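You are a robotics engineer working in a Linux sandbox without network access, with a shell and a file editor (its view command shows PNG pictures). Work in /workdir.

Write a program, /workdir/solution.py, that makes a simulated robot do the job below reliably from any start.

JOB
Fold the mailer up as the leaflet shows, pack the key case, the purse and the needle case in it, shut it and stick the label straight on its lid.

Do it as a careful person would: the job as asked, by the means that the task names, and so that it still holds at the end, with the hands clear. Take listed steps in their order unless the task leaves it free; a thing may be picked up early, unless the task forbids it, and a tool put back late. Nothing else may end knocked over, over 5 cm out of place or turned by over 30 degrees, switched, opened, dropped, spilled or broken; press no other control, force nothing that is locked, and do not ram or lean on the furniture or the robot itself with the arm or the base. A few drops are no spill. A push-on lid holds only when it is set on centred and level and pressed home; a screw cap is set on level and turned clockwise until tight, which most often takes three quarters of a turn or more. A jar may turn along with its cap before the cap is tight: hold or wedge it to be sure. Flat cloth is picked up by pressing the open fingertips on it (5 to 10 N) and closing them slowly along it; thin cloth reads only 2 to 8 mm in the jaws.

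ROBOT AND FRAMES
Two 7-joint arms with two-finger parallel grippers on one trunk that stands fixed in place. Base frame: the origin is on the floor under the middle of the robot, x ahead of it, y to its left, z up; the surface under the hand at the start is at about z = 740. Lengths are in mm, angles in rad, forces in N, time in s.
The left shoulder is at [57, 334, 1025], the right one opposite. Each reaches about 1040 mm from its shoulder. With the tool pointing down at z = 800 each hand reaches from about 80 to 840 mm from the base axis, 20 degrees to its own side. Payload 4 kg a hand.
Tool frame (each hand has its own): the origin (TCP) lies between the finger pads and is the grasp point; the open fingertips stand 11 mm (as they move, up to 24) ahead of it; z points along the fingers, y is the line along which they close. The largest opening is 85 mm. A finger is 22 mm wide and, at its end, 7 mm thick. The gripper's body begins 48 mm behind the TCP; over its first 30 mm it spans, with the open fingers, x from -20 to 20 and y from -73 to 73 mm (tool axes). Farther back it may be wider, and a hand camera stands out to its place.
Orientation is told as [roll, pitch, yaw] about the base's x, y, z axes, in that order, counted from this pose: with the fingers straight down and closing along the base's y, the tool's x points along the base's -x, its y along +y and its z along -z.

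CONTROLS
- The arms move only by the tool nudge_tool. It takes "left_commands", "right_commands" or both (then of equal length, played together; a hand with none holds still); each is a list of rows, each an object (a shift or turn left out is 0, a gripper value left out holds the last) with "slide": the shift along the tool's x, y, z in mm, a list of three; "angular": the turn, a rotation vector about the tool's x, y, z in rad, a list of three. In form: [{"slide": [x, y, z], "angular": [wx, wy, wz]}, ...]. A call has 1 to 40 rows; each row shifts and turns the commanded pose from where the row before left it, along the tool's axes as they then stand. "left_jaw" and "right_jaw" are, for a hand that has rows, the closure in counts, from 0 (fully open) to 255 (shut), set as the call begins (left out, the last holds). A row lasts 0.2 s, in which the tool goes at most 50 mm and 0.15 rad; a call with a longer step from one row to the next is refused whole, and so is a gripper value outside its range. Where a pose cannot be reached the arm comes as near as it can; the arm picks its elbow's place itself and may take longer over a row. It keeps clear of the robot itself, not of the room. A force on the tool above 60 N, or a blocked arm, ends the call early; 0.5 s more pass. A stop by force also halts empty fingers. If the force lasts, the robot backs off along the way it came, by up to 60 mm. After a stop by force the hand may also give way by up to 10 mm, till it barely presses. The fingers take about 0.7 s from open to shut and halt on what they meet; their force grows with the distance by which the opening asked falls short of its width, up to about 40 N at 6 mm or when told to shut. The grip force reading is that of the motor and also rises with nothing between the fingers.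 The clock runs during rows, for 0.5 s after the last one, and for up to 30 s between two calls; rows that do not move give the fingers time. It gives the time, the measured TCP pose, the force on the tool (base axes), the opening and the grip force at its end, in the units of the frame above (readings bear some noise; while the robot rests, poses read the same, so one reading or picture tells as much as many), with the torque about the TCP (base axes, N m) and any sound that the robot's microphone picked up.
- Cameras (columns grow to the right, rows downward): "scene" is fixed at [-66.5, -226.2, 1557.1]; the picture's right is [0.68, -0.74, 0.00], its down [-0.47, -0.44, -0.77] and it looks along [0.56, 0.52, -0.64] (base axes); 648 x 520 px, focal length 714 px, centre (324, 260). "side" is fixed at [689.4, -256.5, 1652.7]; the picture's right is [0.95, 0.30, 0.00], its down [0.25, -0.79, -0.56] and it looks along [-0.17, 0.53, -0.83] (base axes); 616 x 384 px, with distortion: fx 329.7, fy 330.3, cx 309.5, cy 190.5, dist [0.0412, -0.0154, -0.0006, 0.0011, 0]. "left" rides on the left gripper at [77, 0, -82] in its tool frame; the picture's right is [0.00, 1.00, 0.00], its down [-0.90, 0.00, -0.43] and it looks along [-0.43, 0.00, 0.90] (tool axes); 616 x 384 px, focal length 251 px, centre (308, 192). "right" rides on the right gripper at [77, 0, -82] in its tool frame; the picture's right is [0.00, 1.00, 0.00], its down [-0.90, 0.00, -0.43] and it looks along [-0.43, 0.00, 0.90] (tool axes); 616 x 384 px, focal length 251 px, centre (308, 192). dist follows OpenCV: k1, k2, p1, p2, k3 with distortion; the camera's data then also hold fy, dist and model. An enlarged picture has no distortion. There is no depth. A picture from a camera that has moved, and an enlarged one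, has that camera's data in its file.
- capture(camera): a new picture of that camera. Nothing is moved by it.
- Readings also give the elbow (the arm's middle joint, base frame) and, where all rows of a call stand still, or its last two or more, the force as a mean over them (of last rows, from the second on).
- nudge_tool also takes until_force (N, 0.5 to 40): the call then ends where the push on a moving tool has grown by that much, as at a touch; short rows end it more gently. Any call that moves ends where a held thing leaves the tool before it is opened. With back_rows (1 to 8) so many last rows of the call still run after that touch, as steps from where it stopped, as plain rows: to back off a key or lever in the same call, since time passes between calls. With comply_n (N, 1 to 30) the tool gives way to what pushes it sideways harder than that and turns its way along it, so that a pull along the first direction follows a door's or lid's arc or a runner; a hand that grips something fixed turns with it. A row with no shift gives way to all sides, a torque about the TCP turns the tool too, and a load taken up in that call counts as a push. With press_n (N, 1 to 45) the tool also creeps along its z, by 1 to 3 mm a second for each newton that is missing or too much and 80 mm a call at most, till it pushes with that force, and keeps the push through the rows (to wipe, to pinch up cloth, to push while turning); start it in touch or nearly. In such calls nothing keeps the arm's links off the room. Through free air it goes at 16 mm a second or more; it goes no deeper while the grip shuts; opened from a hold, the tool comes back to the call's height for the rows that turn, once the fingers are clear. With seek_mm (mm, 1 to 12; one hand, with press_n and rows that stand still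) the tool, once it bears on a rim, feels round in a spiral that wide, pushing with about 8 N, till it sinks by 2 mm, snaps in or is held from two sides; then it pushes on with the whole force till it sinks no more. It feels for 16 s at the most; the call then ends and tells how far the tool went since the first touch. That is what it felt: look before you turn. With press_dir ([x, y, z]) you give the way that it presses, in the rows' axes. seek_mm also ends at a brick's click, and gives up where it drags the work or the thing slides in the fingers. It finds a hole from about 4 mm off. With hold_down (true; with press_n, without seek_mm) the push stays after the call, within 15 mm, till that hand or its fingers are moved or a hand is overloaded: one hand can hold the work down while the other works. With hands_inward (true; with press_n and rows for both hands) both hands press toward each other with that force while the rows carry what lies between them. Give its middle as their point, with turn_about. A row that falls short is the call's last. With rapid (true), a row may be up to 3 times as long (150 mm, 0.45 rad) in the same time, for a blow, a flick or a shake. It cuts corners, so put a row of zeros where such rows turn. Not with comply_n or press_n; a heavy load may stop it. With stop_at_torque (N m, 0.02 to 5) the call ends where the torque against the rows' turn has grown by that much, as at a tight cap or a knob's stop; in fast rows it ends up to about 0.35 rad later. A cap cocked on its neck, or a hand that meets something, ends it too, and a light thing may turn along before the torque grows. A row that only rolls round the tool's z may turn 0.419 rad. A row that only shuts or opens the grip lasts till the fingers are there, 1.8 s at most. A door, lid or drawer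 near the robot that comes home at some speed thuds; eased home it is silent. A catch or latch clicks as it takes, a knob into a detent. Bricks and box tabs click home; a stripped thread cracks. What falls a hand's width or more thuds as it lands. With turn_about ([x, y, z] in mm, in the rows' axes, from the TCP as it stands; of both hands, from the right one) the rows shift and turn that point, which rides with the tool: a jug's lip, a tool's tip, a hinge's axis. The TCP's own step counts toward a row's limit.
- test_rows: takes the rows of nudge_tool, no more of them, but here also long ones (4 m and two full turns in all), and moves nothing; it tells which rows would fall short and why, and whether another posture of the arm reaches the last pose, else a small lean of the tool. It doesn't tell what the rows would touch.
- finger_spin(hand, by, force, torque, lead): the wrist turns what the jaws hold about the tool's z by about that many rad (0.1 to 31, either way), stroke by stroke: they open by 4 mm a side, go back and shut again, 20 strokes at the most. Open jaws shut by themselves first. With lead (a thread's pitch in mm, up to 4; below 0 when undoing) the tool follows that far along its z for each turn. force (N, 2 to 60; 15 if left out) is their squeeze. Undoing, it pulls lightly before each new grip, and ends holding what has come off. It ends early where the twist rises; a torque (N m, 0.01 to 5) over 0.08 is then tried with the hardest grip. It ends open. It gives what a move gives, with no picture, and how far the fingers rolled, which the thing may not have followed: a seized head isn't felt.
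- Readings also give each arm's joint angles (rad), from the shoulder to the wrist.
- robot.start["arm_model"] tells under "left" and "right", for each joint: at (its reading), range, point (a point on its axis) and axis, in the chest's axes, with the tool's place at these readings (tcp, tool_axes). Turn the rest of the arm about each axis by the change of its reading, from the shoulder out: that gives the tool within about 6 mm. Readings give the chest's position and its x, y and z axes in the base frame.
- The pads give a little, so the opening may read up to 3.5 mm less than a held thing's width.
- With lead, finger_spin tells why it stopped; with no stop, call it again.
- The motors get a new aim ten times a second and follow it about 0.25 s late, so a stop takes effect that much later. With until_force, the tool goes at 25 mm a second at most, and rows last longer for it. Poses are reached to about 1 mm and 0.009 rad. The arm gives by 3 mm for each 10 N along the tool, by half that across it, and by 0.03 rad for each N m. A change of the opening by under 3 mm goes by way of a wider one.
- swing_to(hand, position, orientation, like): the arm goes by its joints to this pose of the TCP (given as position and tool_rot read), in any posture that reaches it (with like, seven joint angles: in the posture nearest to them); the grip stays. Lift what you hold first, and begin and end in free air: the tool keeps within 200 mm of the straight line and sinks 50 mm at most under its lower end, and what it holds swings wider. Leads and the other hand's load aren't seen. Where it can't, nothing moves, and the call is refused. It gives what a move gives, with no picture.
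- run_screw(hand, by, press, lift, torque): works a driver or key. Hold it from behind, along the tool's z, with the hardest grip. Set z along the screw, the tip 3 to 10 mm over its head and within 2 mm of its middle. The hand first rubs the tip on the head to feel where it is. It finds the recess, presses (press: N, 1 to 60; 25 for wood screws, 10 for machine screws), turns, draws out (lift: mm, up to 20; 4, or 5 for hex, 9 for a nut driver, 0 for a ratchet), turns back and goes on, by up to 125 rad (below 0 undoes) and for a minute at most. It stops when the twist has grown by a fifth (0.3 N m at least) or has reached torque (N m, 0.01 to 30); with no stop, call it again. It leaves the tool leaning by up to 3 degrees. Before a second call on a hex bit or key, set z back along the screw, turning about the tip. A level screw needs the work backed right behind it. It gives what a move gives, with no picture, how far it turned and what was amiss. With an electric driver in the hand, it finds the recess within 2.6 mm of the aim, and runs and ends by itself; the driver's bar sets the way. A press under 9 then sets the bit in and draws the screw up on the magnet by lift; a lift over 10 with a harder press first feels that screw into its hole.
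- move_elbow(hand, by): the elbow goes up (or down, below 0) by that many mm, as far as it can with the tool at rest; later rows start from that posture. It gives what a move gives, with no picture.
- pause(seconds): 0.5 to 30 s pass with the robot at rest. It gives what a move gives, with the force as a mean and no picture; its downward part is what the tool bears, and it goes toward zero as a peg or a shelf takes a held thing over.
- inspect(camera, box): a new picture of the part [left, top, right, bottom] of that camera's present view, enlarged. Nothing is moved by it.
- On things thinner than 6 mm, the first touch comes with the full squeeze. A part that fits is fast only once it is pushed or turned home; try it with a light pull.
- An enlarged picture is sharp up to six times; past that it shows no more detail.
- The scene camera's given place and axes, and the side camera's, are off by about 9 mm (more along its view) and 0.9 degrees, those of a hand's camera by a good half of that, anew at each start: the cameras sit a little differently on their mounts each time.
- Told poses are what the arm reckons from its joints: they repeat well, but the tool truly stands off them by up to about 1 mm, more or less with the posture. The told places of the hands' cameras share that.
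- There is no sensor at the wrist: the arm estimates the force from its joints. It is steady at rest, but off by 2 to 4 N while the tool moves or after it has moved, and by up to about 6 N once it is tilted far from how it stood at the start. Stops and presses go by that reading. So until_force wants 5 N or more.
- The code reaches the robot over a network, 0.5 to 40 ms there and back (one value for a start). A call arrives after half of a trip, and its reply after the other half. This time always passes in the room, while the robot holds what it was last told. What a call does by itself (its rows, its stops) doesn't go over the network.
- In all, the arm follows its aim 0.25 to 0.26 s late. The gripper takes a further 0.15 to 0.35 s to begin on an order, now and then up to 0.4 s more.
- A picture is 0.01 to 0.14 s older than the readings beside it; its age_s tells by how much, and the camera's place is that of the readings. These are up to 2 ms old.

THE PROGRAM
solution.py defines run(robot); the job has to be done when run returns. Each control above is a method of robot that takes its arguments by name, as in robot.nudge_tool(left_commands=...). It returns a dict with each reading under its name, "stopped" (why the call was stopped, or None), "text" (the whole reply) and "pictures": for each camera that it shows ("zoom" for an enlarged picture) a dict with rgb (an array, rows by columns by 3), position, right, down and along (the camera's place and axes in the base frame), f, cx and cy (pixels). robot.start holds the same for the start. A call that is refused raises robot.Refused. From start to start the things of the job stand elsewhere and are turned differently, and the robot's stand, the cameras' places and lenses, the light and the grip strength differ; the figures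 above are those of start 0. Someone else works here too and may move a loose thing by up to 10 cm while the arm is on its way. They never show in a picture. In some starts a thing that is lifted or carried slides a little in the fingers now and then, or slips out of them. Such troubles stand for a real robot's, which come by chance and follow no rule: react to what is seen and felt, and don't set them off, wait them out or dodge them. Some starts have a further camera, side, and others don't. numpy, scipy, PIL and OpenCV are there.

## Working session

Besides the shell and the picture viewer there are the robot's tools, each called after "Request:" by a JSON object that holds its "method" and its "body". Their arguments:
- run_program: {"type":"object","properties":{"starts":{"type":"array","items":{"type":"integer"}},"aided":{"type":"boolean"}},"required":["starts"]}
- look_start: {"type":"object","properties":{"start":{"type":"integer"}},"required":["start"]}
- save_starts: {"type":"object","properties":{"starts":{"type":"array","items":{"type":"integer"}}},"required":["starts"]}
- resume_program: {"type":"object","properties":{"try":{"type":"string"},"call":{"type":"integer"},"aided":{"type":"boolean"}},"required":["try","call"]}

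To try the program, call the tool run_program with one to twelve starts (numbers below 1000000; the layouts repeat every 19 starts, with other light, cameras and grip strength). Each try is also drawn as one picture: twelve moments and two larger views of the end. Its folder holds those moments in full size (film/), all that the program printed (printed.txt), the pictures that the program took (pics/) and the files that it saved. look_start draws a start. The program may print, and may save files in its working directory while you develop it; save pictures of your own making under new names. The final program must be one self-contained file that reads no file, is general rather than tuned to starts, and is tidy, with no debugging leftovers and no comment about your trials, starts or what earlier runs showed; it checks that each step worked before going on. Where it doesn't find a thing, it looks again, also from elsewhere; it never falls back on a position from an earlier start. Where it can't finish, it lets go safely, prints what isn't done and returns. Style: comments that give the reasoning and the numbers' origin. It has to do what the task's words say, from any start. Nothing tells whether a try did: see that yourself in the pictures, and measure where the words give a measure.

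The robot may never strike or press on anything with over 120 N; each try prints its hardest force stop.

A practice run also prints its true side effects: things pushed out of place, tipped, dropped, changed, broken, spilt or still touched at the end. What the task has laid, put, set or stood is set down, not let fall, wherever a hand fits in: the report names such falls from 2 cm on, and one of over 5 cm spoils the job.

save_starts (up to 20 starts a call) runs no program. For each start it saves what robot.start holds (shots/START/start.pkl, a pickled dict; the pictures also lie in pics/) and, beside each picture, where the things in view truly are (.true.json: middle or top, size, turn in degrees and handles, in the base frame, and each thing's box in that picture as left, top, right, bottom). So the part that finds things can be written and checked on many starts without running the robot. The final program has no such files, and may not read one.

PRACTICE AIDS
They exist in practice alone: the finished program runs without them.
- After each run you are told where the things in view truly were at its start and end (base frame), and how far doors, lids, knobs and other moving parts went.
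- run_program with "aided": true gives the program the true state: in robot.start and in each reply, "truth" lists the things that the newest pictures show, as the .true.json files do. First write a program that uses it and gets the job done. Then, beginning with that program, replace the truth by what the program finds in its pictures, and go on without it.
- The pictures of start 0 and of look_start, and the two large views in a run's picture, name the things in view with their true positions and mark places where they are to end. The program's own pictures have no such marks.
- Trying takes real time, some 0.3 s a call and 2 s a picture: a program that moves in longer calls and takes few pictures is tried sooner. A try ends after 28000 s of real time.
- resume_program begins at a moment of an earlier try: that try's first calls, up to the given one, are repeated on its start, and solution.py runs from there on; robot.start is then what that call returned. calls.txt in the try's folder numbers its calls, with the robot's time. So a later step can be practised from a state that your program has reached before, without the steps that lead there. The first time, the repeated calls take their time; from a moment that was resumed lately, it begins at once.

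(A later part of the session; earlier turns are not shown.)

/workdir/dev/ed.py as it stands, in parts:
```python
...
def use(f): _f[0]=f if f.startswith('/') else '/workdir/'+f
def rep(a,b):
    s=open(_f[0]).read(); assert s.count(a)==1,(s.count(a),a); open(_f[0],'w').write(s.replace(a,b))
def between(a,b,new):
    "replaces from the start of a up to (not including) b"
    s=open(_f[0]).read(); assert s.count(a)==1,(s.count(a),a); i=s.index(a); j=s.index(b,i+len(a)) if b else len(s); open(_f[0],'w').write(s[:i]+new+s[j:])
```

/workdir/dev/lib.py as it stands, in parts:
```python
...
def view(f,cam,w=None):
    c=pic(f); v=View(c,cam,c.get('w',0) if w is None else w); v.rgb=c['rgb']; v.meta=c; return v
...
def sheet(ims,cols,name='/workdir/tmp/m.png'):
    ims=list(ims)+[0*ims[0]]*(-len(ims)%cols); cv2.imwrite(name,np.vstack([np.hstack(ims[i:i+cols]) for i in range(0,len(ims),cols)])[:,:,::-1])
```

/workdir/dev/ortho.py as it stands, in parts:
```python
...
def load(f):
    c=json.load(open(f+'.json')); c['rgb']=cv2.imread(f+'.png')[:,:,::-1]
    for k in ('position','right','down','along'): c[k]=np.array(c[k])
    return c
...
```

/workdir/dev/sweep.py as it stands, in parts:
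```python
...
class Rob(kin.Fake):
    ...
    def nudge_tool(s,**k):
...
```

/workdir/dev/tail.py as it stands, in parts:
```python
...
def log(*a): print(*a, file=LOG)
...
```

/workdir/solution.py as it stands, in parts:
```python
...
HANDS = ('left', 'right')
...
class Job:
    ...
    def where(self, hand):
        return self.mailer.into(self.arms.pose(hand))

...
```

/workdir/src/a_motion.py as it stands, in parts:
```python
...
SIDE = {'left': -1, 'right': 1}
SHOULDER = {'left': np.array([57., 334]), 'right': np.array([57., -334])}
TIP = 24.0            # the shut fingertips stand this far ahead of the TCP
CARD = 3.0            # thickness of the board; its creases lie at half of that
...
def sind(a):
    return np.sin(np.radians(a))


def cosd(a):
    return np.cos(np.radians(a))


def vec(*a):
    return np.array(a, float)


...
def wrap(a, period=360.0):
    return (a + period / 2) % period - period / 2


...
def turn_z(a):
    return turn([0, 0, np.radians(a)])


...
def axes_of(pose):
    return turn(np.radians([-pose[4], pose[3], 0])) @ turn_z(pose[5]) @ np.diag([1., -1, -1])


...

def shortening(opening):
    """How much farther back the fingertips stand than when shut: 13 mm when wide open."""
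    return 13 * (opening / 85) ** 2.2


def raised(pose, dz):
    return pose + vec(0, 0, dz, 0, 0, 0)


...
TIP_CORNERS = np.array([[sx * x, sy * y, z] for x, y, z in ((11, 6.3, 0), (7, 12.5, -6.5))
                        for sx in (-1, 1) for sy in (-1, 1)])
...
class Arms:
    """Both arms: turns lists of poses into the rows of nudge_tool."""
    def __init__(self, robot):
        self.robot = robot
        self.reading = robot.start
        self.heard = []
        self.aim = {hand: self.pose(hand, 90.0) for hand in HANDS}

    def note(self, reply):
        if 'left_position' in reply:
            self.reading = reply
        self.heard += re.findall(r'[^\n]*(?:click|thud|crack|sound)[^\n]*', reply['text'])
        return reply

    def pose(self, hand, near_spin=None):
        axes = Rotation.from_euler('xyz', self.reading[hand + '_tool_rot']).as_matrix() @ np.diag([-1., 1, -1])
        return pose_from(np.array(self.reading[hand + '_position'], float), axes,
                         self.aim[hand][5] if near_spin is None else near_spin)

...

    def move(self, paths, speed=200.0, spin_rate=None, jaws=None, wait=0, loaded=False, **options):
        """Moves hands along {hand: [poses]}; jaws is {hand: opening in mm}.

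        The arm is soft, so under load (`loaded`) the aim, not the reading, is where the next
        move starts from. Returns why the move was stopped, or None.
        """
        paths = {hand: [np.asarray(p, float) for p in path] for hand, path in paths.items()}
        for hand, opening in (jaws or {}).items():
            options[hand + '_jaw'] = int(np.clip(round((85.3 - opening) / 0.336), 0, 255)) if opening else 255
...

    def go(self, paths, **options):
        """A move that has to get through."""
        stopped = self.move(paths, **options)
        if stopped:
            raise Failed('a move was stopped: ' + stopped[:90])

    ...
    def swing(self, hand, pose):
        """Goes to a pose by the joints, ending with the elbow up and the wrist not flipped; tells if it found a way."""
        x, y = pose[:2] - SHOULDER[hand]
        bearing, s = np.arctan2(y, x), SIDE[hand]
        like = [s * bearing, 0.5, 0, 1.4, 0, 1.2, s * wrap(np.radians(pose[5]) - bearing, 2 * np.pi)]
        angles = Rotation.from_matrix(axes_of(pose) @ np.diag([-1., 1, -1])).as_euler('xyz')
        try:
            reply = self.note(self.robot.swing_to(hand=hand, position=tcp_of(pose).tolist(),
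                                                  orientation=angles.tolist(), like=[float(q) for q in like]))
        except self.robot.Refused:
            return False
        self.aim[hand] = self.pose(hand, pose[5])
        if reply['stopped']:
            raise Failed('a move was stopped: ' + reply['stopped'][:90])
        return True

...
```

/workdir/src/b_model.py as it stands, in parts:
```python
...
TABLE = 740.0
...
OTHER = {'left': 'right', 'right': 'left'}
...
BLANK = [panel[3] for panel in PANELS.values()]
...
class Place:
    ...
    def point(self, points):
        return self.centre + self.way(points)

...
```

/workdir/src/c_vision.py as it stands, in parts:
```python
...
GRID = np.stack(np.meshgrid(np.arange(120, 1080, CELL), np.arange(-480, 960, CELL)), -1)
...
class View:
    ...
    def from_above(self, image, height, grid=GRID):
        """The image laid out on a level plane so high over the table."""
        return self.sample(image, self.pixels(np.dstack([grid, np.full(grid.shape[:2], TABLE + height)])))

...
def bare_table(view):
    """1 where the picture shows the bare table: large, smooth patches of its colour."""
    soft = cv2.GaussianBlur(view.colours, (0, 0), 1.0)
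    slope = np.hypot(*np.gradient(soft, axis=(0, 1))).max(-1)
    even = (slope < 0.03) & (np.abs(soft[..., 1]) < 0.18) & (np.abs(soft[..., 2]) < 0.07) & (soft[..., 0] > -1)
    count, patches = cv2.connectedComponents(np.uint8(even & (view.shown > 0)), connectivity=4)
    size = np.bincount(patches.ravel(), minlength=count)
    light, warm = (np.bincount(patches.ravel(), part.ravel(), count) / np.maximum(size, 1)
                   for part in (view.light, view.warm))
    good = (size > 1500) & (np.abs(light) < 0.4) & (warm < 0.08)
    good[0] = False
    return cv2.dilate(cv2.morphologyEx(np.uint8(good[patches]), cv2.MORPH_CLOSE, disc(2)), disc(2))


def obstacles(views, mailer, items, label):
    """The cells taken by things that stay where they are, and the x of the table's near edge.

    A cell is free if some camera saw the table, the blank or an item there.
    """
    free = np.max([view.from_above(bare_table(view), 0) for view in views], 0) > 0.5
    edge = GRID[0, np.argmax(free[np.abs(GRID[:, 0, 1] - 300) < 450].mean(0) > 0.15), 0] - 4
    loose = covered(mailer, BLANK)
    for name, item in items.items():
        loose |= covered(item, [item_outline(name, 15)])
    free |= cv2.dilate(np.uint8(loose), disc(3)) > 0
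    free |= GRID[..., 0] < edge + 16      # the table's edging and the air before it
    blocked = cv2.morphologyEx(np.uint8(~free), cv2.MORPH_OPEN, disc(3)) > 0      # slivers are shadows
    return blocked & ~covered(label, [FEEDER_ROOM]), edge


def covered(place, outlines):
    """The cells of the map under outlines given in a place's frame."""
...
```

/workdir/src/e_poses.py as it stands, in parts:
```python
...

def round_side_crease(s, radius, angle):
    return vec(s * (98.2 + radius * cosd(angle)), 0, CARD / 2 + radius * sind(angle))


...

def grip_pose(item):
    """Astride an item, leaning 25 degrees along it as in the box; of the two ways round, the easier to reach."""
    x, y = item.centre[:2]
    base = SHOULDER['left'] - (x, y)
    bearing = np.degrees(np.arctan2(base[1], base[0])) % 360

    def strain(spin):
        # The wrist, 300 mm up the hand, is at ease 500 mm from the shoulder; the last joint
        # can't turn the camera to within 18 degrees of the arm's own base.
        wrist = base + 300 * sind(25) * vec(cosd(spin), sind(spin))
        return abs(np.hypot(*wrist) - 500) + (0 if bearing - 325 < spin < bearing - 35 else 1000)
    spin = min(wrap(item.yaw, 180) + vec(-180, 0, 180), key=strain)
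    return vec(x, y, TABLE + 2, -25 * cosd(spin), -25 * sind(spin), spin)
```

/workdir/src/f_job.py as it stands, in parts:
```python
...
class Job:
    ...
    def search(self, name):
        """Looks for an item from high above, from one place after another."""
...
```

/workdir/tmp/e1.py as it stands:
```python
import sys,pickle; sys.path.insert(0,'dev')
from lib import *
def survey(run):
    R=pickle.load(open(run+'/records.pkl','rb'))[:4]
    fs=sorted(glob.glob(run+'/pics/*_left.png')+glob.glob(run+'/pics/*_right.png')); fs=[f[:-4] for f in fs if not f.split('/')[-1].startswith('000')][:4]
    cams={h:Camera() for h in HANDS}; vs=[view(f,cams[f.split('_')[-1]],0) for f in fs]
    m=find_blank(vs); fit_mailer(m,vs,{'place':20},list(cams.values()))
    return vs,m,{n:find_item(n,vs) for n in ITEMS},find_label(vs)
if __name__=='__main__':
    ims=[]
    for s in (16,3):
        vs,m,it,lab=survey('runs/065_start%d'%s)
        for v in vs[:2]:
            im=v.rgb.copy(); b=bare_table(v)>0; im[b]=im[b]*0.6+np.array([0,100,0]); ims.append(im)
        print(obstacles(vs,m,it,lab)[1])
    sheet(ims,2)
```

View /workdir/tmp/m.png

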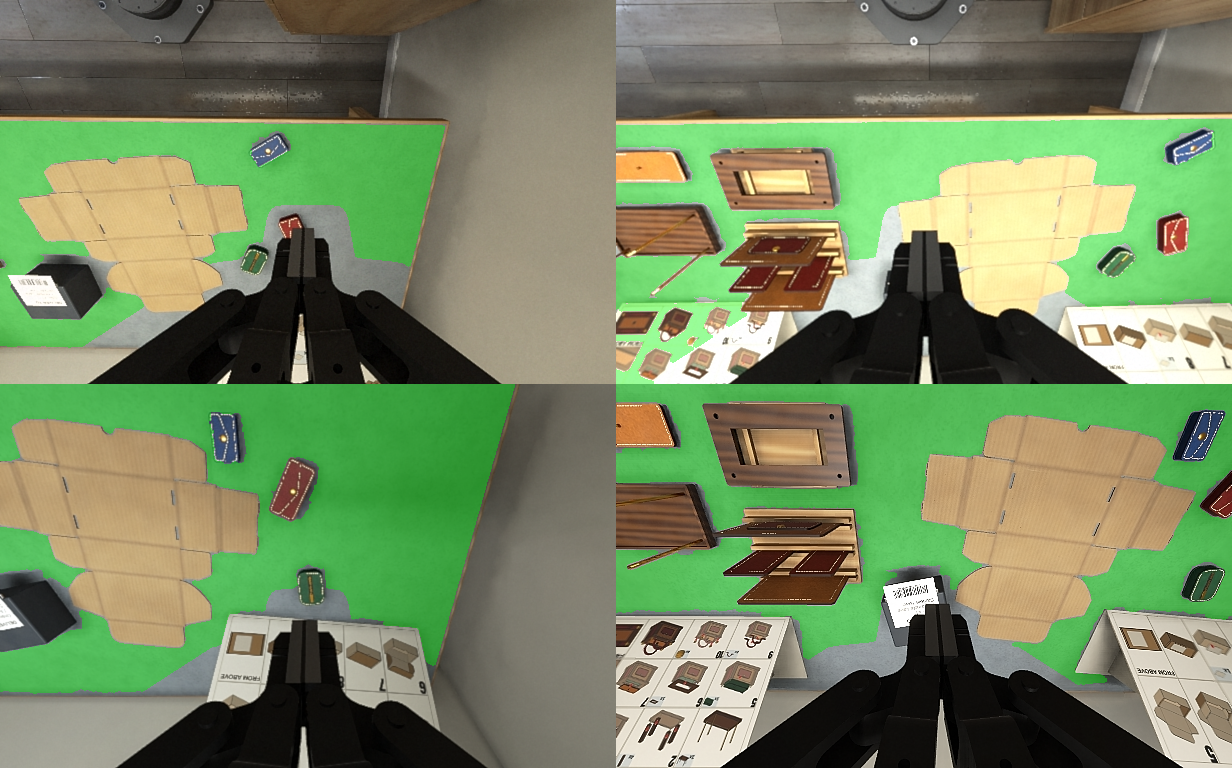

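```bash
cd /workdir && cat > tmp/e2.py <<'E'
from e1 import *
ims=[]
for s in (16,3):
    vs,m,it,lab=survey('runs/065_start%d'%s)
    for v in vs[2:]:
        im=v.rgb.copy(); b=bare_table(v)>0; im[b]=im[b]*0.6+np.array([0,100,0]); ims.append(im)
    for v in vs:
        f=v.from_above(bare_table(v),0)>0.5
        print(s,np.round(f[np.abs(GRID[:,0,1]-300)<450].mean(0)[10:80:3],2)*100)
sheet(ims,2)
E
PYTHONPATH=tmp python tmp/e2.py
```

```text
Traceback (most recent call last):
  File "/workdir/tmp/e2.py", line 1, in <module>
    from e1 import *
  File "/workdir/tmp/e1.py", line 2, in <module>
    from lib import *
  File "/workdir/dev/lib.py", line 1, in <module>
    import json,glob,numpy as np,cv2,sys,time
ModuleNotFoundError: No module named 'cv2'
```

View /workdir/tmp/m.png

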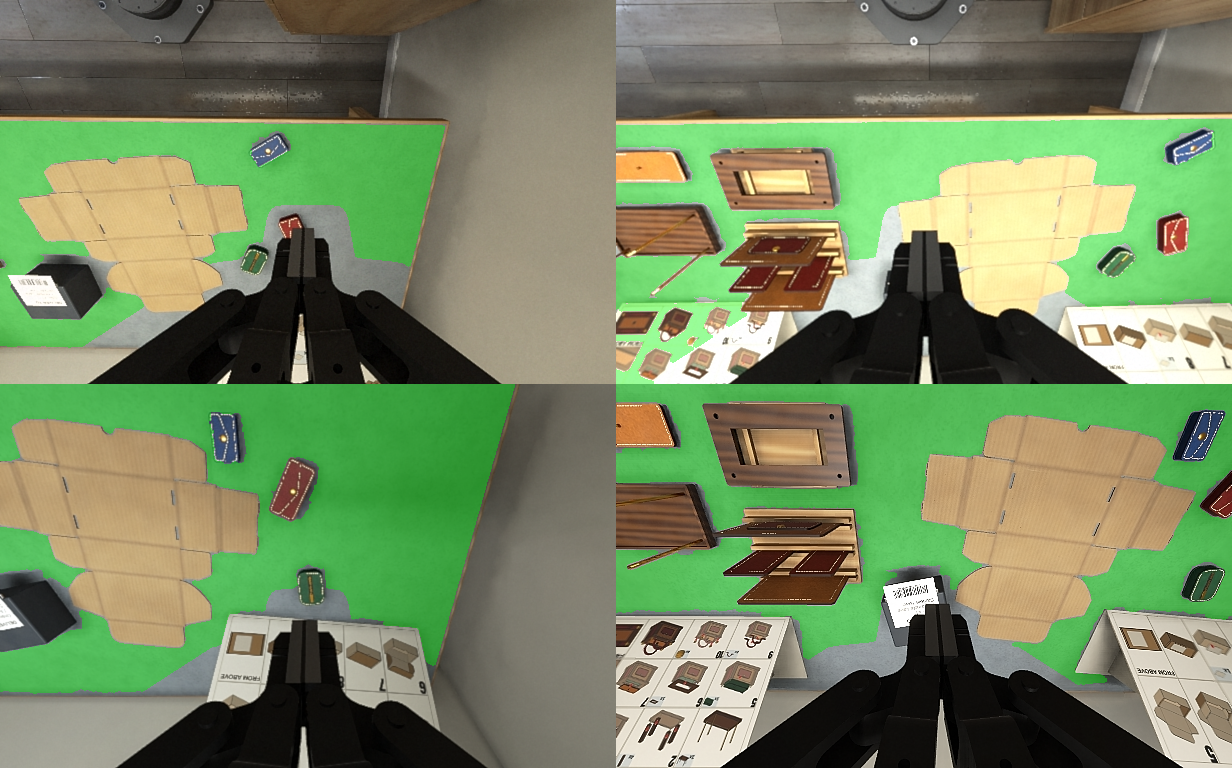

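```bash
cd /workdir && python tmp/e2.py && python - <<'E'
from PIL import Image
im=Image.open('/workdir/tmp/m.png'); im.resize((im.width*2//3,im.height*2//3)).save('/workdir/tmp/m.png')
E
```

```text
16 [ 0.  0.  0.  0.  0.  0.  0.  0.  0.  0.  0.  0.  0.  0.  0.  0.  0.  0.  0.  0.  0. 81. 80. 77.]
16 [ 0.  0.  0.  0.  0.  0.  0.  0.  0.  0.  0.  0.  0.  0.  0.  0.  0.  0.  0.  0.  0. 82. 80. 77.]
16 [ 0.  0.  0.  0.  0. 12. 13. 15. 17. 20. 20. 21. 21. 23. 28. 32. 34. 36. 36. 27.  0. 45. 49. 56.]
16 [ 0.  0.  0.  0.  0.  0.  0.  0.  0.  0.  0.  0.  0.  0.  0.  0.  0.  0.  0.  0.  0. 40. 38. 37.]
3 [ 0.  0.  0.  0.  0.  0. 69. 69. 70. 58. 48. 38. 34. 33. 27. 29. 28. 28. 23. 19. 19. 19. 23. 27.]
3 [ 0.  0.  0.  0.  0.  0. 72. 73. 68. 55. 44. 33. 31. 30. 21. 27. 27. 25. 20. 21. 21. 20. 19. 25.]
3 [ 0.  0.  0.  0.  8.  8.  9. 12. 13. 16. 18. 20. 22. 22. 12. 11. 11. 11. 11. 11. 11. 10. 12. 14.]
3 [ 0.  0.  0.  0.  1. 11. 13. 14. 10. 10. 10. 10. 10. 11.  9. 14. 13. 11.  4.  1.  2.  2.  5.  9.]
```

View /workdir/tmp/m.png

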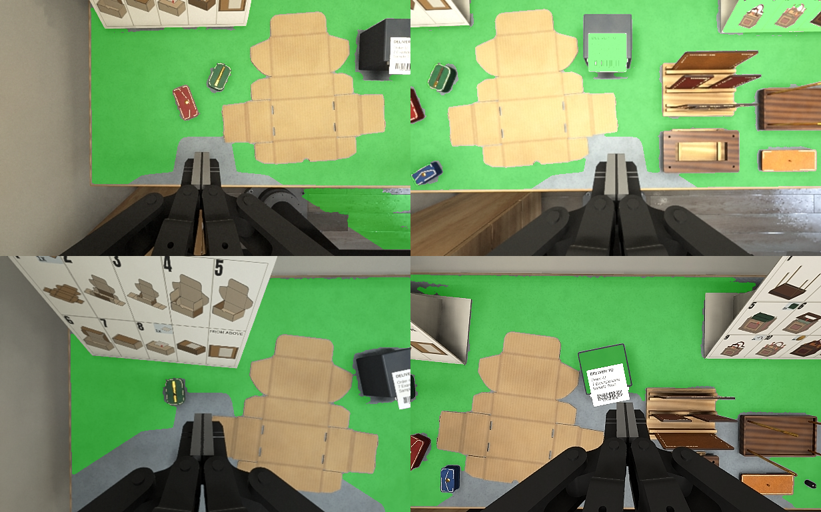

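```bash
cd /workdir && cat > tmp/e3.py <<'E'
from e1 import *
vs,m,it,lab=survey('runs/065_start16')
v=vs[3]; print(np.exp(v.camera.table[0])-8, v.rgb[70:75,290:293].reshape(-1,3).mean(0), v.rgb[10:14,500:505].reshape(-1,3).mean(0), [v.rgb[y,x] for y,x in ((30,60),(30,400),(150,30),(260,300),(130,310))])
import itertools
rows=[]
for s in (10,12,14,3,16):
    for n,name,r,k in pickle.load(open('runs/065_start%d/trace.pkl'%s,'rb')):
        for h in HANDS:
            ax=Rotation.from_euler('xyz',r[h+'_tool_rot']).as_matrix()@np.diag([-1.,1,-1])
            rows.append((h=='left',*r[h+'_position'],*ax[:,2],r[h+'_joint angles'][3]))
R=np.array(rows)
from scipy.optimize import least_squares
def f(p):
    sh=np.c_[np.full(len(R),p[0]),np.where(R[:,0]>0,p[1],-p[1]),np.full(len(R),p[2])]
    d=np.linalg.norm(R[:,1:4]-p[3]*R[:,4:7]-sh,axis=1)
    return d-np.sqrt(p[4]**2+p[5]**2+2*p[4]*p[5]*np.cos(R[:,7]))
o=least_squares(f,[57,334,1025,287,421,314]); print(o.x,np.abs(o.fun).max(),o.fun.std())
for q in (0.05,0.3,2.45,2.53): print(q,np.sqrt(o.x[4]**2+o.x[5]**2+2*o.x[4]*o.x[5]*np.cos(q)))
e=f([57,334,1025,287,*o.x[4:]]); print(e.mean(),e.std(),[e[(R[:,0]==h)&c].mean() for h in (1,0) for c in (R[:,7]<0.6,R[:,7]>2.4)])
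E
python tmp/e3.py; grep -h REFUSED runs/065*/log.txt | cut -c1-200 | head -3; grep -rh "test_rows" runs/*/solution.py | head -3
```

```text
218.4479 [254.1 254.3 253. ] [254.3 254.7 254.7] [array([254, 255, 236], dtype=uint8), array([210, 219, 214], dtype=uint8), array([185, 195, 192], dtype=uint8), array([170, 166, 149], dtype=uint8), array([220, 227, 222], dtype=uint8)]
[  60.6  326.8 1025.8  307.1  415.3  318.9] 9.610626000866887 3.2400787082838867
0.05 733.9247914292939
0.3 726.0493384678821
2.45 264.8361173854575
2.53 239.35801405967013
2.9199501016974314 9.082165895709227 [np.float64(2.441086646104363), np.float64(7.542121246328637), np.float64(-2.479106430811669), np.float64(nan)]
  #224 REFUSED it found no way there; nothing moved/workdir/tmp/e3.py:19: RuntimeWarning: Mean of empty slice.
  e=f([57,334,1025,287,*o.x[4:]]); print(e.mean(),e.std(),[e[(R[:,0]==h)&c].mean() for h in (1,0) for c in (R[:,7]<0.6,R[:,7]>2.4)])
numpy/_core/_methods.py:144: RuntimeWarning: invalid value encountered in scalar divide
  ret = ret.dtype.type(ret / rcount)
```

```bash
cd /workdir && cat src/a_motion.py > solution.py && cat >> solution.py <<'E'

def run(robot):
    a = Arms(robot)
    for path in ([vec(420,500,900,0,0,90)], [vec(300,469,870,25,0,0), vec(300,469,742,25,0,0)], [vec(366,452,870,20,15,216), vec(366,452,742,20,15,216)], [vec(400,334,870,0,0,360+180)], [vec(380,100,900,0,0,90)]):
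        rows,_ = a.rows({'left': path}, 3000, 400)
        r = robot.test_rows(left_commands=rows['left'])
        print(len(rows['left']), {k: v for k, v in r.items() if k != 'pictures'})
E
```

```text
(no output)
```

Request:
{"method": "run_program", "body": {"starts": [0], "aided": true}}

```text
start 0: the program ran to its end; ended at 0 s after 5 calls; force stops 0; side effects: none; picture: runs/066_start0/film.png
truly, at the start (base frame, mm): mailer middle [414.0, 255.0, 741.0], turned -94.0 degrees; key case middle [347.0, 651.0, 748.0], turned -139.0 degrees; mailer inside top [418.0, 254.0, 743.0], turned -94.0 degrees; purse middle [629.0, 473.0, 749.0], turned 101.0 degrees; needle case middle [630.0, 591.0, 748.0], turned -43.0 degrees; label middle [679.0, -31.0, 815.0], turned -53.0 degrees; mailer right inner wall middle [401.0, 47.0, 741.0], turned to 0.0 degrees (shut 90.0, open 0.0); mailer right wall top middle [403.0, 84.0, 741.0], turned to 0.0 degrees (shut 90.0, open 0.0); mailer right outer wall middle [405.0, 122.0, 741.0], turned to 0.0 degrees (shut 90.0, open 0.0); mailer right front ear middle [312.0, 138.0, 741.0], turned to -0.0 degrees (shut 90.0, open 0.0); mailer right back ear middle [501.0, 126.0, 741.0], turned to 0.0 degrees (shut 90.0, open 0.0); mailer left inner wall middle [427.0, 462.0, 741.0], turned to 0.0 degrees (shut 90.0, open 0.0); mailer left wall top middle [424.0, 425.0, 741.0], turned to 0.0 degrees (shut 90.0, open 0.0); mailer front wall middle [318.0, 261.0, 741.0], turned to 0.0 degrees (shut 90.0, open 0.0); mailer right lid wing middle [597.0, 130.0, 741.0], turned to 0.0 degrees (shut 90.0, open 0.0); mailer back wall middle [510.0, 249.0, 741.0], turned to -0.0 degrees (shut 90.0, open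 0.0)
truly, at the end (base frame, mm): mailer middle [414.0, 255.0, 741.0], turned -94.0 degrees; key case middle [347.0, 651.0, 748.0], turned -139.0 degrees; mailer inside top [418.0, 254.0, 743.0], turned -94.0 degrees; purse middle [629.0, 473.0, 749.0], turned 101.0 degrees; needle case middle [630.0, 591.0, 748.0], turned -43.0 degrees; label middle [679.0, -31.0, 815.0], turned -53.0 degrees; mailer right inner wall middle [401.0, 47.0, 741.0], turned to 0.0 degrees (shut 90.0, open 0.0); mailer right wall top middle [403.0, 84.0, 741.0], turned to 0.0 degrees (shut 90.0, open 0.0); mailer right outer wall middle [405.0, 122.0, 741.0], turned to 0.0 degrees (shut 90.0, open 0.0); mailer right front ear middle [312.0, 138.0, 741.0], turned to -0.0 degrees (shut 90.0, open 0.0); mailer right back ear middle [501.0, 126.0, 741.0], turned to 0.0 degrees (shut 90.0, open 0.0); mailer left inner wall middle [427.0, 462.0, 741.0], turned to 0.0 degrees (shut 90.0, open 0.0); mailer left wall top middle [424.0, 425.0, 741.0], turned to 0.0 degrees (shut 90.0, open 0.0); mailer front wall middle [318.0, 261.0, 741.0], turned to 0.0 degrees (shut 90.0, open 0.0); mailer right lid wing middle [597.0, 130.0, 741.0], turned to 0.0 degrees (shut 90.0, open 0.0); mailer back wall middle [510.0, 249.0, 741.0], turned to -0.0 degrees (shut 90.0, open 0.0)
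truly, parts that move: mailer right inner wall turns from 90 (shut) to 0 (open) degrees: 0 at the start, 0 to 0 on the way, 0 at the end; mailer right wall top turns from 90 (shut) to 0 (open) degrees: 0 at the start, 0 to 0 on the way, 0 at the end; mailer right outer wall turns from 90 (shut) to 0 (open) degrees: 0 at the start, 0 to 0 on the way, 0 at the end; mailer right front ear turns from 90 (shut) to 0 (open) degrees: -0 at the start, -0 to -0 on the way, -0 at the end; mailer right back ear turns from 90 (shut) to 0 (open) degrees: 0 at the start, 0 to 0 on the way, 0 at the end; mailer left inner wall turns from 90 (shut) to 0 (open) degrees: 0 at the start, 0 to 0 on the way, 0 at the end; mailer left wall top turns from 90 (shut) to 0 (open) degrees: 0 at the start, 0 to 0 on the way, 0 at the end; mailer front wall turns from 90 (shut) to 0 (open) degrees: 0 at the start, 0 to 0 on the way, 0 at the end
 'mailer inside', 'top': [418.0, 254.0, 743.0], 'size': [152.0, 96.0], 'yaw': -94.0}, {'name': 'purse', 'centre': [629.0, 473.0, 749.0], 'size': [76.0, 52.0, 18.0], 'yaw': 101.0, 'tilt': 0, 'foot_top_z': [740.0, 758.0]}, {'name': 'needle case', 'centre': [630.0, 591.0, 748.0], 'size': [70.0, 40.0, 16.0], 'yaw': -43.0, 'tilt': 0, 'foot_top_z': [740.0, 756.0]}, {'name': 'label', 'centre': [679.0, -31.0, 815.0], 'size': [92.0, 92.0, 0.0], 'yaw': -53.0, 'tilt': 0, 'foot_top_z': [814.0, 816.0]}, {'name': 'mailer right inner wall', 'centre': [401.0, 47.0, 741.0], 'handles': [[399.0, 21.0, 741.0]], 'moves': 'turns', 'axis': [-1.0, 0.06, 0.0], 'pivot': [403.0, 81.0, 741.0], 'now': 0.0, 'shut_open': [90.0, 0.0]}, {'name': 'mailer right wall top', 'centre': [403.0, 84.0, 741.0], 'moves': 'turns', 'axis': [-1.0, 0.06, 0.0], 'pivot': [403.0, 88.0, 741.0], 'now': 0.0, 'shut_open':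 [90.0, 0.0]}, {'name': 'mailer right outer wall', 'centre': [405.0, 122.0, 741.0], 'moves': 'turns', 'axis': [-1.0, 0.06, 0.0], 'pivot': [408.0, 157.0, 741.0], 'now': 0.0, 'shut_open': [90.0, 0.0]}, {'name': 'mailer right front ear', 'centre': [312.0, 138.0, 741.0], 'handles': [[314.0, 116.0, 741.0]], 'moves': 'turns', 'axis': [-1.0, 0.06, 0.0], 'pivot': [311.0, 166.0, 741.0], 'now': -0.0, 'shut_open': [90.0, 0.0]}, {'name': 'mailer right back ear', 'centre': [501.0, 126.0, 741.0], 'handles': [[495.0, 105.0, 741.0]], 'moves': 'turns', 'axis': [-1.0, 0.06, 0.0], 'pivot': [504.0, 154.0, 741.0], 'now': 0.0, 'shut_open': [90.0, 0.0]}, {'name': 'mailer left inner wall', 'centre': [427.0, 462.0, 741.0], 'handles': [[428.0, 489.0, 741.0]], 'moves': 'turns', 'axis': [1.0, -0.06, 0.0], 'pivot': [425.0, 428.0, 741.0], 'now': 0.0, 'shut_open': [90.0, 0.0]}, {'name': 'mailer left wall top', 'centre': [424.0, 425.0, 741.0], 'moves': 'turns', 'axis': [1.0, -0.06, 0.0], 'pivot': [424.0, 422.0, 741.0], 'now': 0.0, 'shut_open': [90.0, 0.0]}, {'name': 'mailer front wall', 'centre': [318.0, 261.0, 741.0], 'moves': 'turns', 'axis': [0.06, 1.0, 0.0], 'pivot': [352.0, 259.0, 741.0], 'now': 0.0, 'shut_open': [90.0, 0.0]}, {'name': 'mailer right lid wing', 'centre': [597.0, 130.0, 741.0], 'handles': [[608.0, 103.0, 741.0]], 'moves': 'turns', 'axis': [-1.0, 0.06, 0.0], 'pivot': [597.0, 156.0, 741.0], 'now': 0.0, 'shut_open': [90.0, 0.0]}, {'name': 'mailer back wall', 'centre': [510.0, 249.0, 741.0], 'moves': 'turns', 'axis': [-0.06, -1.0, 0.0], 'pivot': [475.0, 251.0, 741.0], 'now': -0.0, 'shut_open': [90.0, 0.0]}]}
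```

```bash
cd /workdir && sed "s/'truth':.*//" runs/066_start0/printed.txt | cut -c1-700
```

```text
2 {'stopped': None, 'text': 'every row is in reach', 'every row is in reach': '', 
4 {'stopped': None, 'text': 'every row is in reach', 'every row is in reach': '', 
2 {'stopped': None, 'text': 'every row is in reach', 'every row is in reach': '', 
5 {'stopped': None, 'text': 'left hand would fall short: row 2, 3, 4 (row 2: joint 6, 7 at its end (1 is at the shoulder); short by 43.0 mm and 0.838 rad; another posture of the arm reaches the last pose)', 'left hand would fall short': 'row 2, 3, 4 (row 2: joint 6, 7 at its end (1 is at the shoulder); short by 43.0 mm and 0.838 rad; another posture of the arm reaches the last pose)', 
2 {'stopped': None, 'text': 'left hand would fall short: row 2 (row 2: the arm would meet the other arm; short by 46.0 mm and 0.14 rad; no clear posture reaches the last pose from here; it does with the tool turned by [-0.192, -0.192, 0.0] rad about the base axes)', 'left hand would fall short': 'row 2 (row 2: the arm would meet the other arm; short by 46.0 mm and 0.14 rad; no clear posture reaches the last pose from here; it does with the tool turned by [-0.192, -0.192, 0.0] rad about the base axes)', 
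```

```bash
cd /workdir && cat dev/sweep.py; cat dev/ed.py
```

```text
"Runs the folding steps on the kinematic robot with nominal angles; records hand sweeps and reach."
import sys,glob,io,contextlib,pickle; sys.path[:0]=['/workdir/dev']
exec(''.join(open(f).read() for f in sorted(glob.glob('/workdir/src/*.py'))))
import kin
np.set_printoptions(precision=1,suppress=True,linewidth=200)
class Rob(kin.Fake):
    def __init__(s,ik=True):
        super().__init__(12); s.log=[]; s.bad=[]; s.tag=''; s.ik=ik; s.places=[]
    def reply(s):
        r=super().reply(); r['text']='heard: click'
        for h in s.H: r[h+'_grip_width']=max(s.w[h],2.7)
        return r
    def nudge_tool(s,**k):
        hs=[h for h in s.H if h+'_commands' in k]
        for h in hs:
            if h+'_jaw' in k: s.w[h]=max(0,85.3-.336*k[h+'_jaw'])
        for i in range(len(k[hs[0]+'_commands'])):
            for h in hs:
                r=k[h+'_commands'][i]; p,R=s.cmd[h]; sl=np.array(r.get('slide',[0,0,0.])); an=np.array(r.get('angular',[0,0,0.]),float)
                assert np.linalg.norm(sl)<=50 and (np.linalg.norm(an)<=.15 or np.linalg.norm(an[:2])<1e-4 and abs(an[2])<.419),(s.tag,sl,an)
                if not(sl.any() or an.any()): continue
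                p=p+R@sl; R=R@kin.rv(an); s.cmd[h]=p,R
                if s.ik:
                    a=s.arm[h]; a.q,e,g=a.ik(p,R)
                    if e>1.5 or g>.015: s.bad.append((s.tag,h,e,g,[j+1 for j in range(7) if min(a.q[j]-a.lim[j,0],a.lim[j,1]-a.q[j])<1e-3],p))
            s.log.append((s.tag,{h:(*s.cmd[h],s.w[h]) for h in s.H})); s.t+=.2; s.places.append((*s.job.mailer.centre[:2],s.job.mailer.yaw))
        s.t+=.5; return s.reply()
    def swing_to(s,hand,position,orientation,like):
        R=Rotation.from_euler('xyz',orientation).as_matrix()@kin.R0; s.cmd[hand]=np.array(position),R; a=s.arm[hand]; a.q=a.ik(np.array(position),R,np.array(like))[0]; return s.reply()
NOM={'front':(14,87),'flap':(14,67),'back':(60,82),'lid':(36,90)}
class Dry(Job):
    def view(s,h): return None
    def look(s,*a,**k): pass
    def measure(s,hand,name,low,high,**k):
        s.mailer.angles[name]=a=(14 if high==40 else 87 if 'ear' in name or name=='front' else 40 if 'outer' in name else 67 if name=='flap' else (60 if low==0 else 82) if name=='back' else 36 if high<80 else 90); return a
    def pick(s,name):
        if s.plan and name in s.plan['items']:
            g=grip_pose(Place(*s.plan['items'][name])); s.arms.go({'left':[raised(g,130),raised(g,60),g,raised(g,30)]},jaws={'left':ITEMS[name][1]}); s.carried=name; return
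        s.arms.go({'left':[s.mailer.out((-330,0,130,0,-25,90)),s.mailer.out((-330,0,32,0,-25,90))]},jaws={'left':ITEMS[name][1]}); s.carried=name
    def tagged(name):
        def f(s,*a,**k):
            was=s.arms.robot.tag; s.arms.robot.tag=name+''.join('_'+x for x in a if isinstance(x,str)); getattr(Job,name)(s,*a,**k); s.arms.robot.tag=was
        return f
    ear,true_wall,side_wall,lock,raise_lid,slide=map(tagged,'ear true_wall side_wall lock raise_lid slide'.split())
    def label_lid(s):
        if s.plan:
            s.label=Place(*s.plan['lab'],815); s.room=Room(s.plan['H'],s.plan['edge'],s.label); s.arms.robot.tag='peel'; seq=iter([1,1,0,1,1]); globals().update(fit_label=lambda *a,**k:next(seq),find_label=lambda *a:None); k=s.peel(); s.arms.robot.tag='stick'; s.stick(k); return
        s.arms.go({'right':[s.mailer.out(label_pose(30,0)+vec(200,-60,180,0,0,0))]}); s.stick(0)
fit_mailer=lambda *a,**k:None
fit_label=lambda *a,**k:1
def dry(x,y,yaw=-90,B=(510,245),C=(600,240),ik=True,plan=None):
    r=Rob(ik); j=Dry(r); j.plan=plan; j.shutting=Place(*C,yaw); j.mailer=Mailer(x,y,yaw); j.packing=Place(*B,yaw); r.job=j
    j.arms.go({h:[vec(*p)] for h,p in SURVEY[1].items()}); j.arms.go({'right':[vec(450,-60,1050,0,0,0)],'left':[vec(x+90,y,1010,-25,0,0)]}); r.log=[]; r.places=[]
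    for name,f in j.steps()[2:]: r.tag=f.__name__; f()
    return r
if __name__=='__main__':
    for a in sys.argv[1:]:
        P=pickle.load(open('/workdir/tmp/plans.pkl','rb'))[int(a)] if a.isdigit() else None
        r=dry(*P['A'],P['B'],P['C'],plan=P) if P else dry(*eval(a)); B={}
        if P:
            lab=Place(*P['lab']); D={}; O={}; F=distances(P['H'])
            for tag,hs in r.log:
                for h,(p,R,w) in hs.items():
                    q=p+kin.hand_pts(w)@R.T
                    if tag!='peel' or h=='left':
                        l=lab.local(q); e=np.abs(l-[0,25,37.5])-[60,71,37.5]; D[tag]=min(D.get(tag,999),int((np.linalg.norm(np.maximum(e,0),axis=1)+np.minimum(e.max(1),0)).min()))
                    c=np.int32((q[:,:2]-GRID[0,0])/CELL).clip(0,[239,359]); z=q[(F[c[:,1],c[:,0]]<0)&(q[:,0]>P['edge']+200),2]
                    if len(z): O[tag+h[0]]=min(O.get(tag+h[0],999),int(z.min()-740))
            print(a,'feeder',{k:v for k,v in D.items() if v<12},'over',{k:v for k,v in O.items() if v<140})
        for tag,h,e,g,J,p in r.bad:
            if e+g*100>B.get((tag,h),(0,))[0]: B[tag,h]=(e+g*100,'%s %s %.0fmm %.2f J%s at%s'%(tag,h[0],e,g,J,p.astype(int)))
        if len(sys.argv)==2 and not P:
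            D={}
            for tag,hs in r.log[::2]:
                (p,R,w),(q,Q,v)=hs['left'],hs['right']; d=min(kin.hand_dist(p+kin.hand_pts(w)@R.T,q,Q,v),kin.hand_dist(q+kin.hand_pts(v)@Q.T,p,R,w)); D[tag]=min(D.get(tag,999),round(d))
            print(D)
        print(a,'t%.0f'%r.t,' | '.join(v[1] for v in B.values()),flush=True)
"usage: from ed import *; use(file); rep(a,b)"
_f=[None]
def use(f): _f[0]=f if f.startswith('/') else '/workdir/'+f
def rep(a,b):
    s=open(_f[0]).read(); assert s.count(a)==1,(s.count(a),a); open(_f[0],'w').write(s.replace(a,b))
def between(a,b,new):
    "replaces from the start of a up to (not including) b"
    s=open(_f[0]).read(); assert s.count(a)==1,(s.count(a),a); i=s.index(a); j=s.index(b,i+len(a)) if b else len(s); open(_f[0],'w').write(s[:i]+new+s[j:])
```

```bash
cd /workdir && git mv src/d_plan.py src/e_plan.py 2>/dev/null || mv src/d_plan.py src/e_plan.py; mv src/e_poses.py src/d_poses.py; sed -i 's/\[a-d\]_/[a-e]_/' dev/lib.py; cp -r src tmp/src_065; cat > tmp/ed1.py <<'E'
import sys; sys.path.insert(0,'/workdir/dev')
from ed import *
use('src/a_motion.py')
rep("""SHOULDER = {'left': np.array([57., 334]), 'right': np.array([57., -334])}
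""","""SHOULDER = {'left': np.array([60., 327, 1025]), 'right': np.array([60., -327, 1025])}
""")
rep("""def shortening(opening):""",'''def stretch(hand, pose):
    """How far the wrist, 331 mm up the hand, is from the shoulder. The elbow allows 240 to 734 mm."""
    return np.linalg.norm(pose[:3] - 331 * axes_of(pose)[:, 2] - SHOULDER[hand])


def strain(hand, *poses):
    """A cost that is 0 while the poses keep 20 mm from the elbow's limits, and 1 with 5 mm of that lost."""
    return sum((max(0.0, abs(stretch(hand, pose) - 487) - 227) / 5) ** 2 for pose in poses)


def shortening(opening):''')
between("    def move(self, paths","    def go(self, paths",'''    def reaches(self, hand, path):
        rows, _ = self.rows({hand: path}, speed=400, spin_rate=100)
        return 'fall short' not in self.robot.test_rows(**{hand + '_commands': rows[hand]})['text']

    def play(self, paths, speed, spin_rate, wait, options):
        """Sends the rows, 40 to a call; gives why they were stopped, or None, and the poses not yet passed."""
        rows, legs = self.rows(paths, speed, spin_rate)
        for first in range(0, len(legs) + wait, 40):
            reply = self.note(self.robot.nudge_tool(**options, **{
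                hand + '_commands': (steps + [{'slide': [0, 0, 0]}] * wait)[first:first + 40] for hand, steps in rows.items()}))
            short = re.search(r'.*short by.*', reply['text'])
            stopped = reply['stopped'] or (short and short[0])
            if stopped:
                row = re.search(r'row (\\d+)', stopped)
                leg = legs[min(first + int(row[1]), len(legs)) - 1] if row else legs[-1]
                return stopped, {hand: path[min(leg, len(path) - 1):] for hand, path in paths.items()}
        return None, {hand: path[-1:] for hand, path in paths.items()}

    def move(self, paths, speed=200.0, spin_rate=None, jaws=None, wait=0, loaded=False, **options):
        """Moves hands along {hand: [poses]}; jaws is {hand: opening in mm}.

        The arm is soft, so under load (`loaded`) the aim, not the reading, is where the next
        move starts from. Returns why the move was stopped, or None.
        """
        for hand, opening in (jaws or {}).items():      # a count is 0.336 mm
            options[hand + '_jaw'] = int(np.clip(round((85.3 - opening) / 0.336), 0, 255)) if opening else 255
        self.ahead = {hand: [np.asarray(p, float) for p in path] for hand, path in paths.items()}
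        nearest = np.inf
        while True:
            count = max(map(len, self.ahead.values()))
            stopped, self.ahead = self.play(self.ahead, speed, spin_rate, wait, options)
            miss = 0.0
            for hand, path in self.ahead.items():
                now = self.pose(hand, path[0][5])
                off = np.linalg.norm((now - path[0]) * (1, 1, 1, 2, 2, 2))
                self.aim[hand] = now if stopped or 'press_n' in options or (off > 2 and not loaded) else path[0]
                miss = max(miss, off)
            if stopped and 'short by' in stopped:
                # The arm keeps heading for a pose while it gets nearer to it; within 25 mm that will do.
                if miss < nearest - 3 or max(map(len, self.ahead.values())) < count:
                    nearest = miss
                elif miss > 25:
                    return stopped
                elif count == 1:
                    return None
                else:
                    self.ahead, nearest = {hand: path[1:] or path for hand, path in self.ahead.items()}, np.inf
            elif not (stopped and 'left the tool' in stopped):      # card that lay against both fingers counts as held
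                return stopped

''')
rep("""        self.heard = []
""","""        self.heard = []
        self.ahead = {}      # what is left of the last move
""")
rep("x, y = pose[:2] - SHOULDER[hand]","x, y, _ = pose[:3] - SHOULDER[hand]")

use('src/c_vision.py')
rep("""    even = (slope < 0.03) & (np.abs(soft[..., 1]) < 0.18) & (np.abs(soft[..., 2]) < 0.07) & (soft[..., 0] > -1)
""","""    even = (slope < 0.03) & (np.abs(soft[..., 1]) < 0.18) & (np.abs(soft[..., 2]) < 0.07) & (soft[..., 0] > -1)
    even &= soft[..., 0] + view.camera.table[0] < np.log(248 + 8)      # not white paper that dazzles the camera
""")
between("    free = np.max([view.from_above(bare_table","    loose = covered(mailer, BLANK)","""    votes = np.sum([view.from_above(bare_table(view), 0) for view in views], 0)
    # The floor may pass for the table in one view, but only at the edge do all of them begin to see it.
    share = votes[np.abs(GRID[:, 0, 1] - 300) < 450].mean(0)
    edge = GRID[0, np.argmax(share[4:] - share[:-4]), 0] + 4
    free = votes > 0.5
""")

use('src/d_poses.py')
rep("""def round_side_crease(""",'''# Inside corners of the blank: before and behind each side wall, and beside the flap.
# A fingertip in each of two opposite ones holds it as in a cage, without squeezing it.
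CAGES = [{hand: (s * 152.5, -63.5), OTHER[hand]: (-s * u, v)}
         for u, v in ((152.5, 63.5), (82.5, 249.6)) for s in (1, -1) for hand in HANDS]


def in_corner(corner, spin, play, z):
    half = np.abs(turn_z(spin)[:2, :2]) @ TIP_CORNERS[3, :2]
    return np.r_[corner + np.sign(corner) * (half + play), z, 0, 0, spin]


def round_side_crease(''')
between("def grip_pose(item)","",'''def astride(point, spin, lean):
    """The pose for taking an item, with the hand leaning along it, away from the camera's side."""
    return vec(*point[:2], TABLE + 2, -lean * cosd(spin), -lean * sind(spin), spin)


def grips(item, leans):
    """The ways for the left hand to take an item, the easiest first."""
    x, y, _ = SHOULDER['left'] - item.centre
    base = np.degrees(np.arctan2(y, x)) % 360
    # The last joint can't turn the camera past the arm's own base; the wrist is most at ease half stretched.
    spins = base - 180 + wrap(item.yaw + vec(0, 180) - base + 180)
    return sorted((astride(item.centre, spin, lean) for lean in leans for spin in spins),
                  key=lambda pose: (abs(stretch('left', pose) - 487) + 100 * strain('left', pose, raised(pose, 100))
                                    + 8 * max(0, abs(pose[5] - base + 180) - 140)))
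''')
E
python tmp/ed1.py; cat > tmp/e4.py <<'E'
from e1 import *
TRUE={0:255,12:350,3:230,14:300,17:252,7:300,16:400,10:252}
for s,e in TRUE.items():
    vs,m,it,lab=survey('runs/065_start%d'%s); H,edge=obstacles(vs,m,it,lab); print(s,e,edge)
    pickle.dump((H,edge,(*m.centre[:2],m.yaw),{k:(*p.centre[:2],p.yaw) for k,p in it.items()},(*lab.centre[:2],lab.yaw)),open('tmp/map%d.pkl'%s,'wb'))
E
python tmp/e4.py
```

```text
0 255 256.0
12 350 360.0
3 230 224.0
14 300 300.0
17 252 256.0
7 300 308.0
16 400 408.0
10 252 256.0
```

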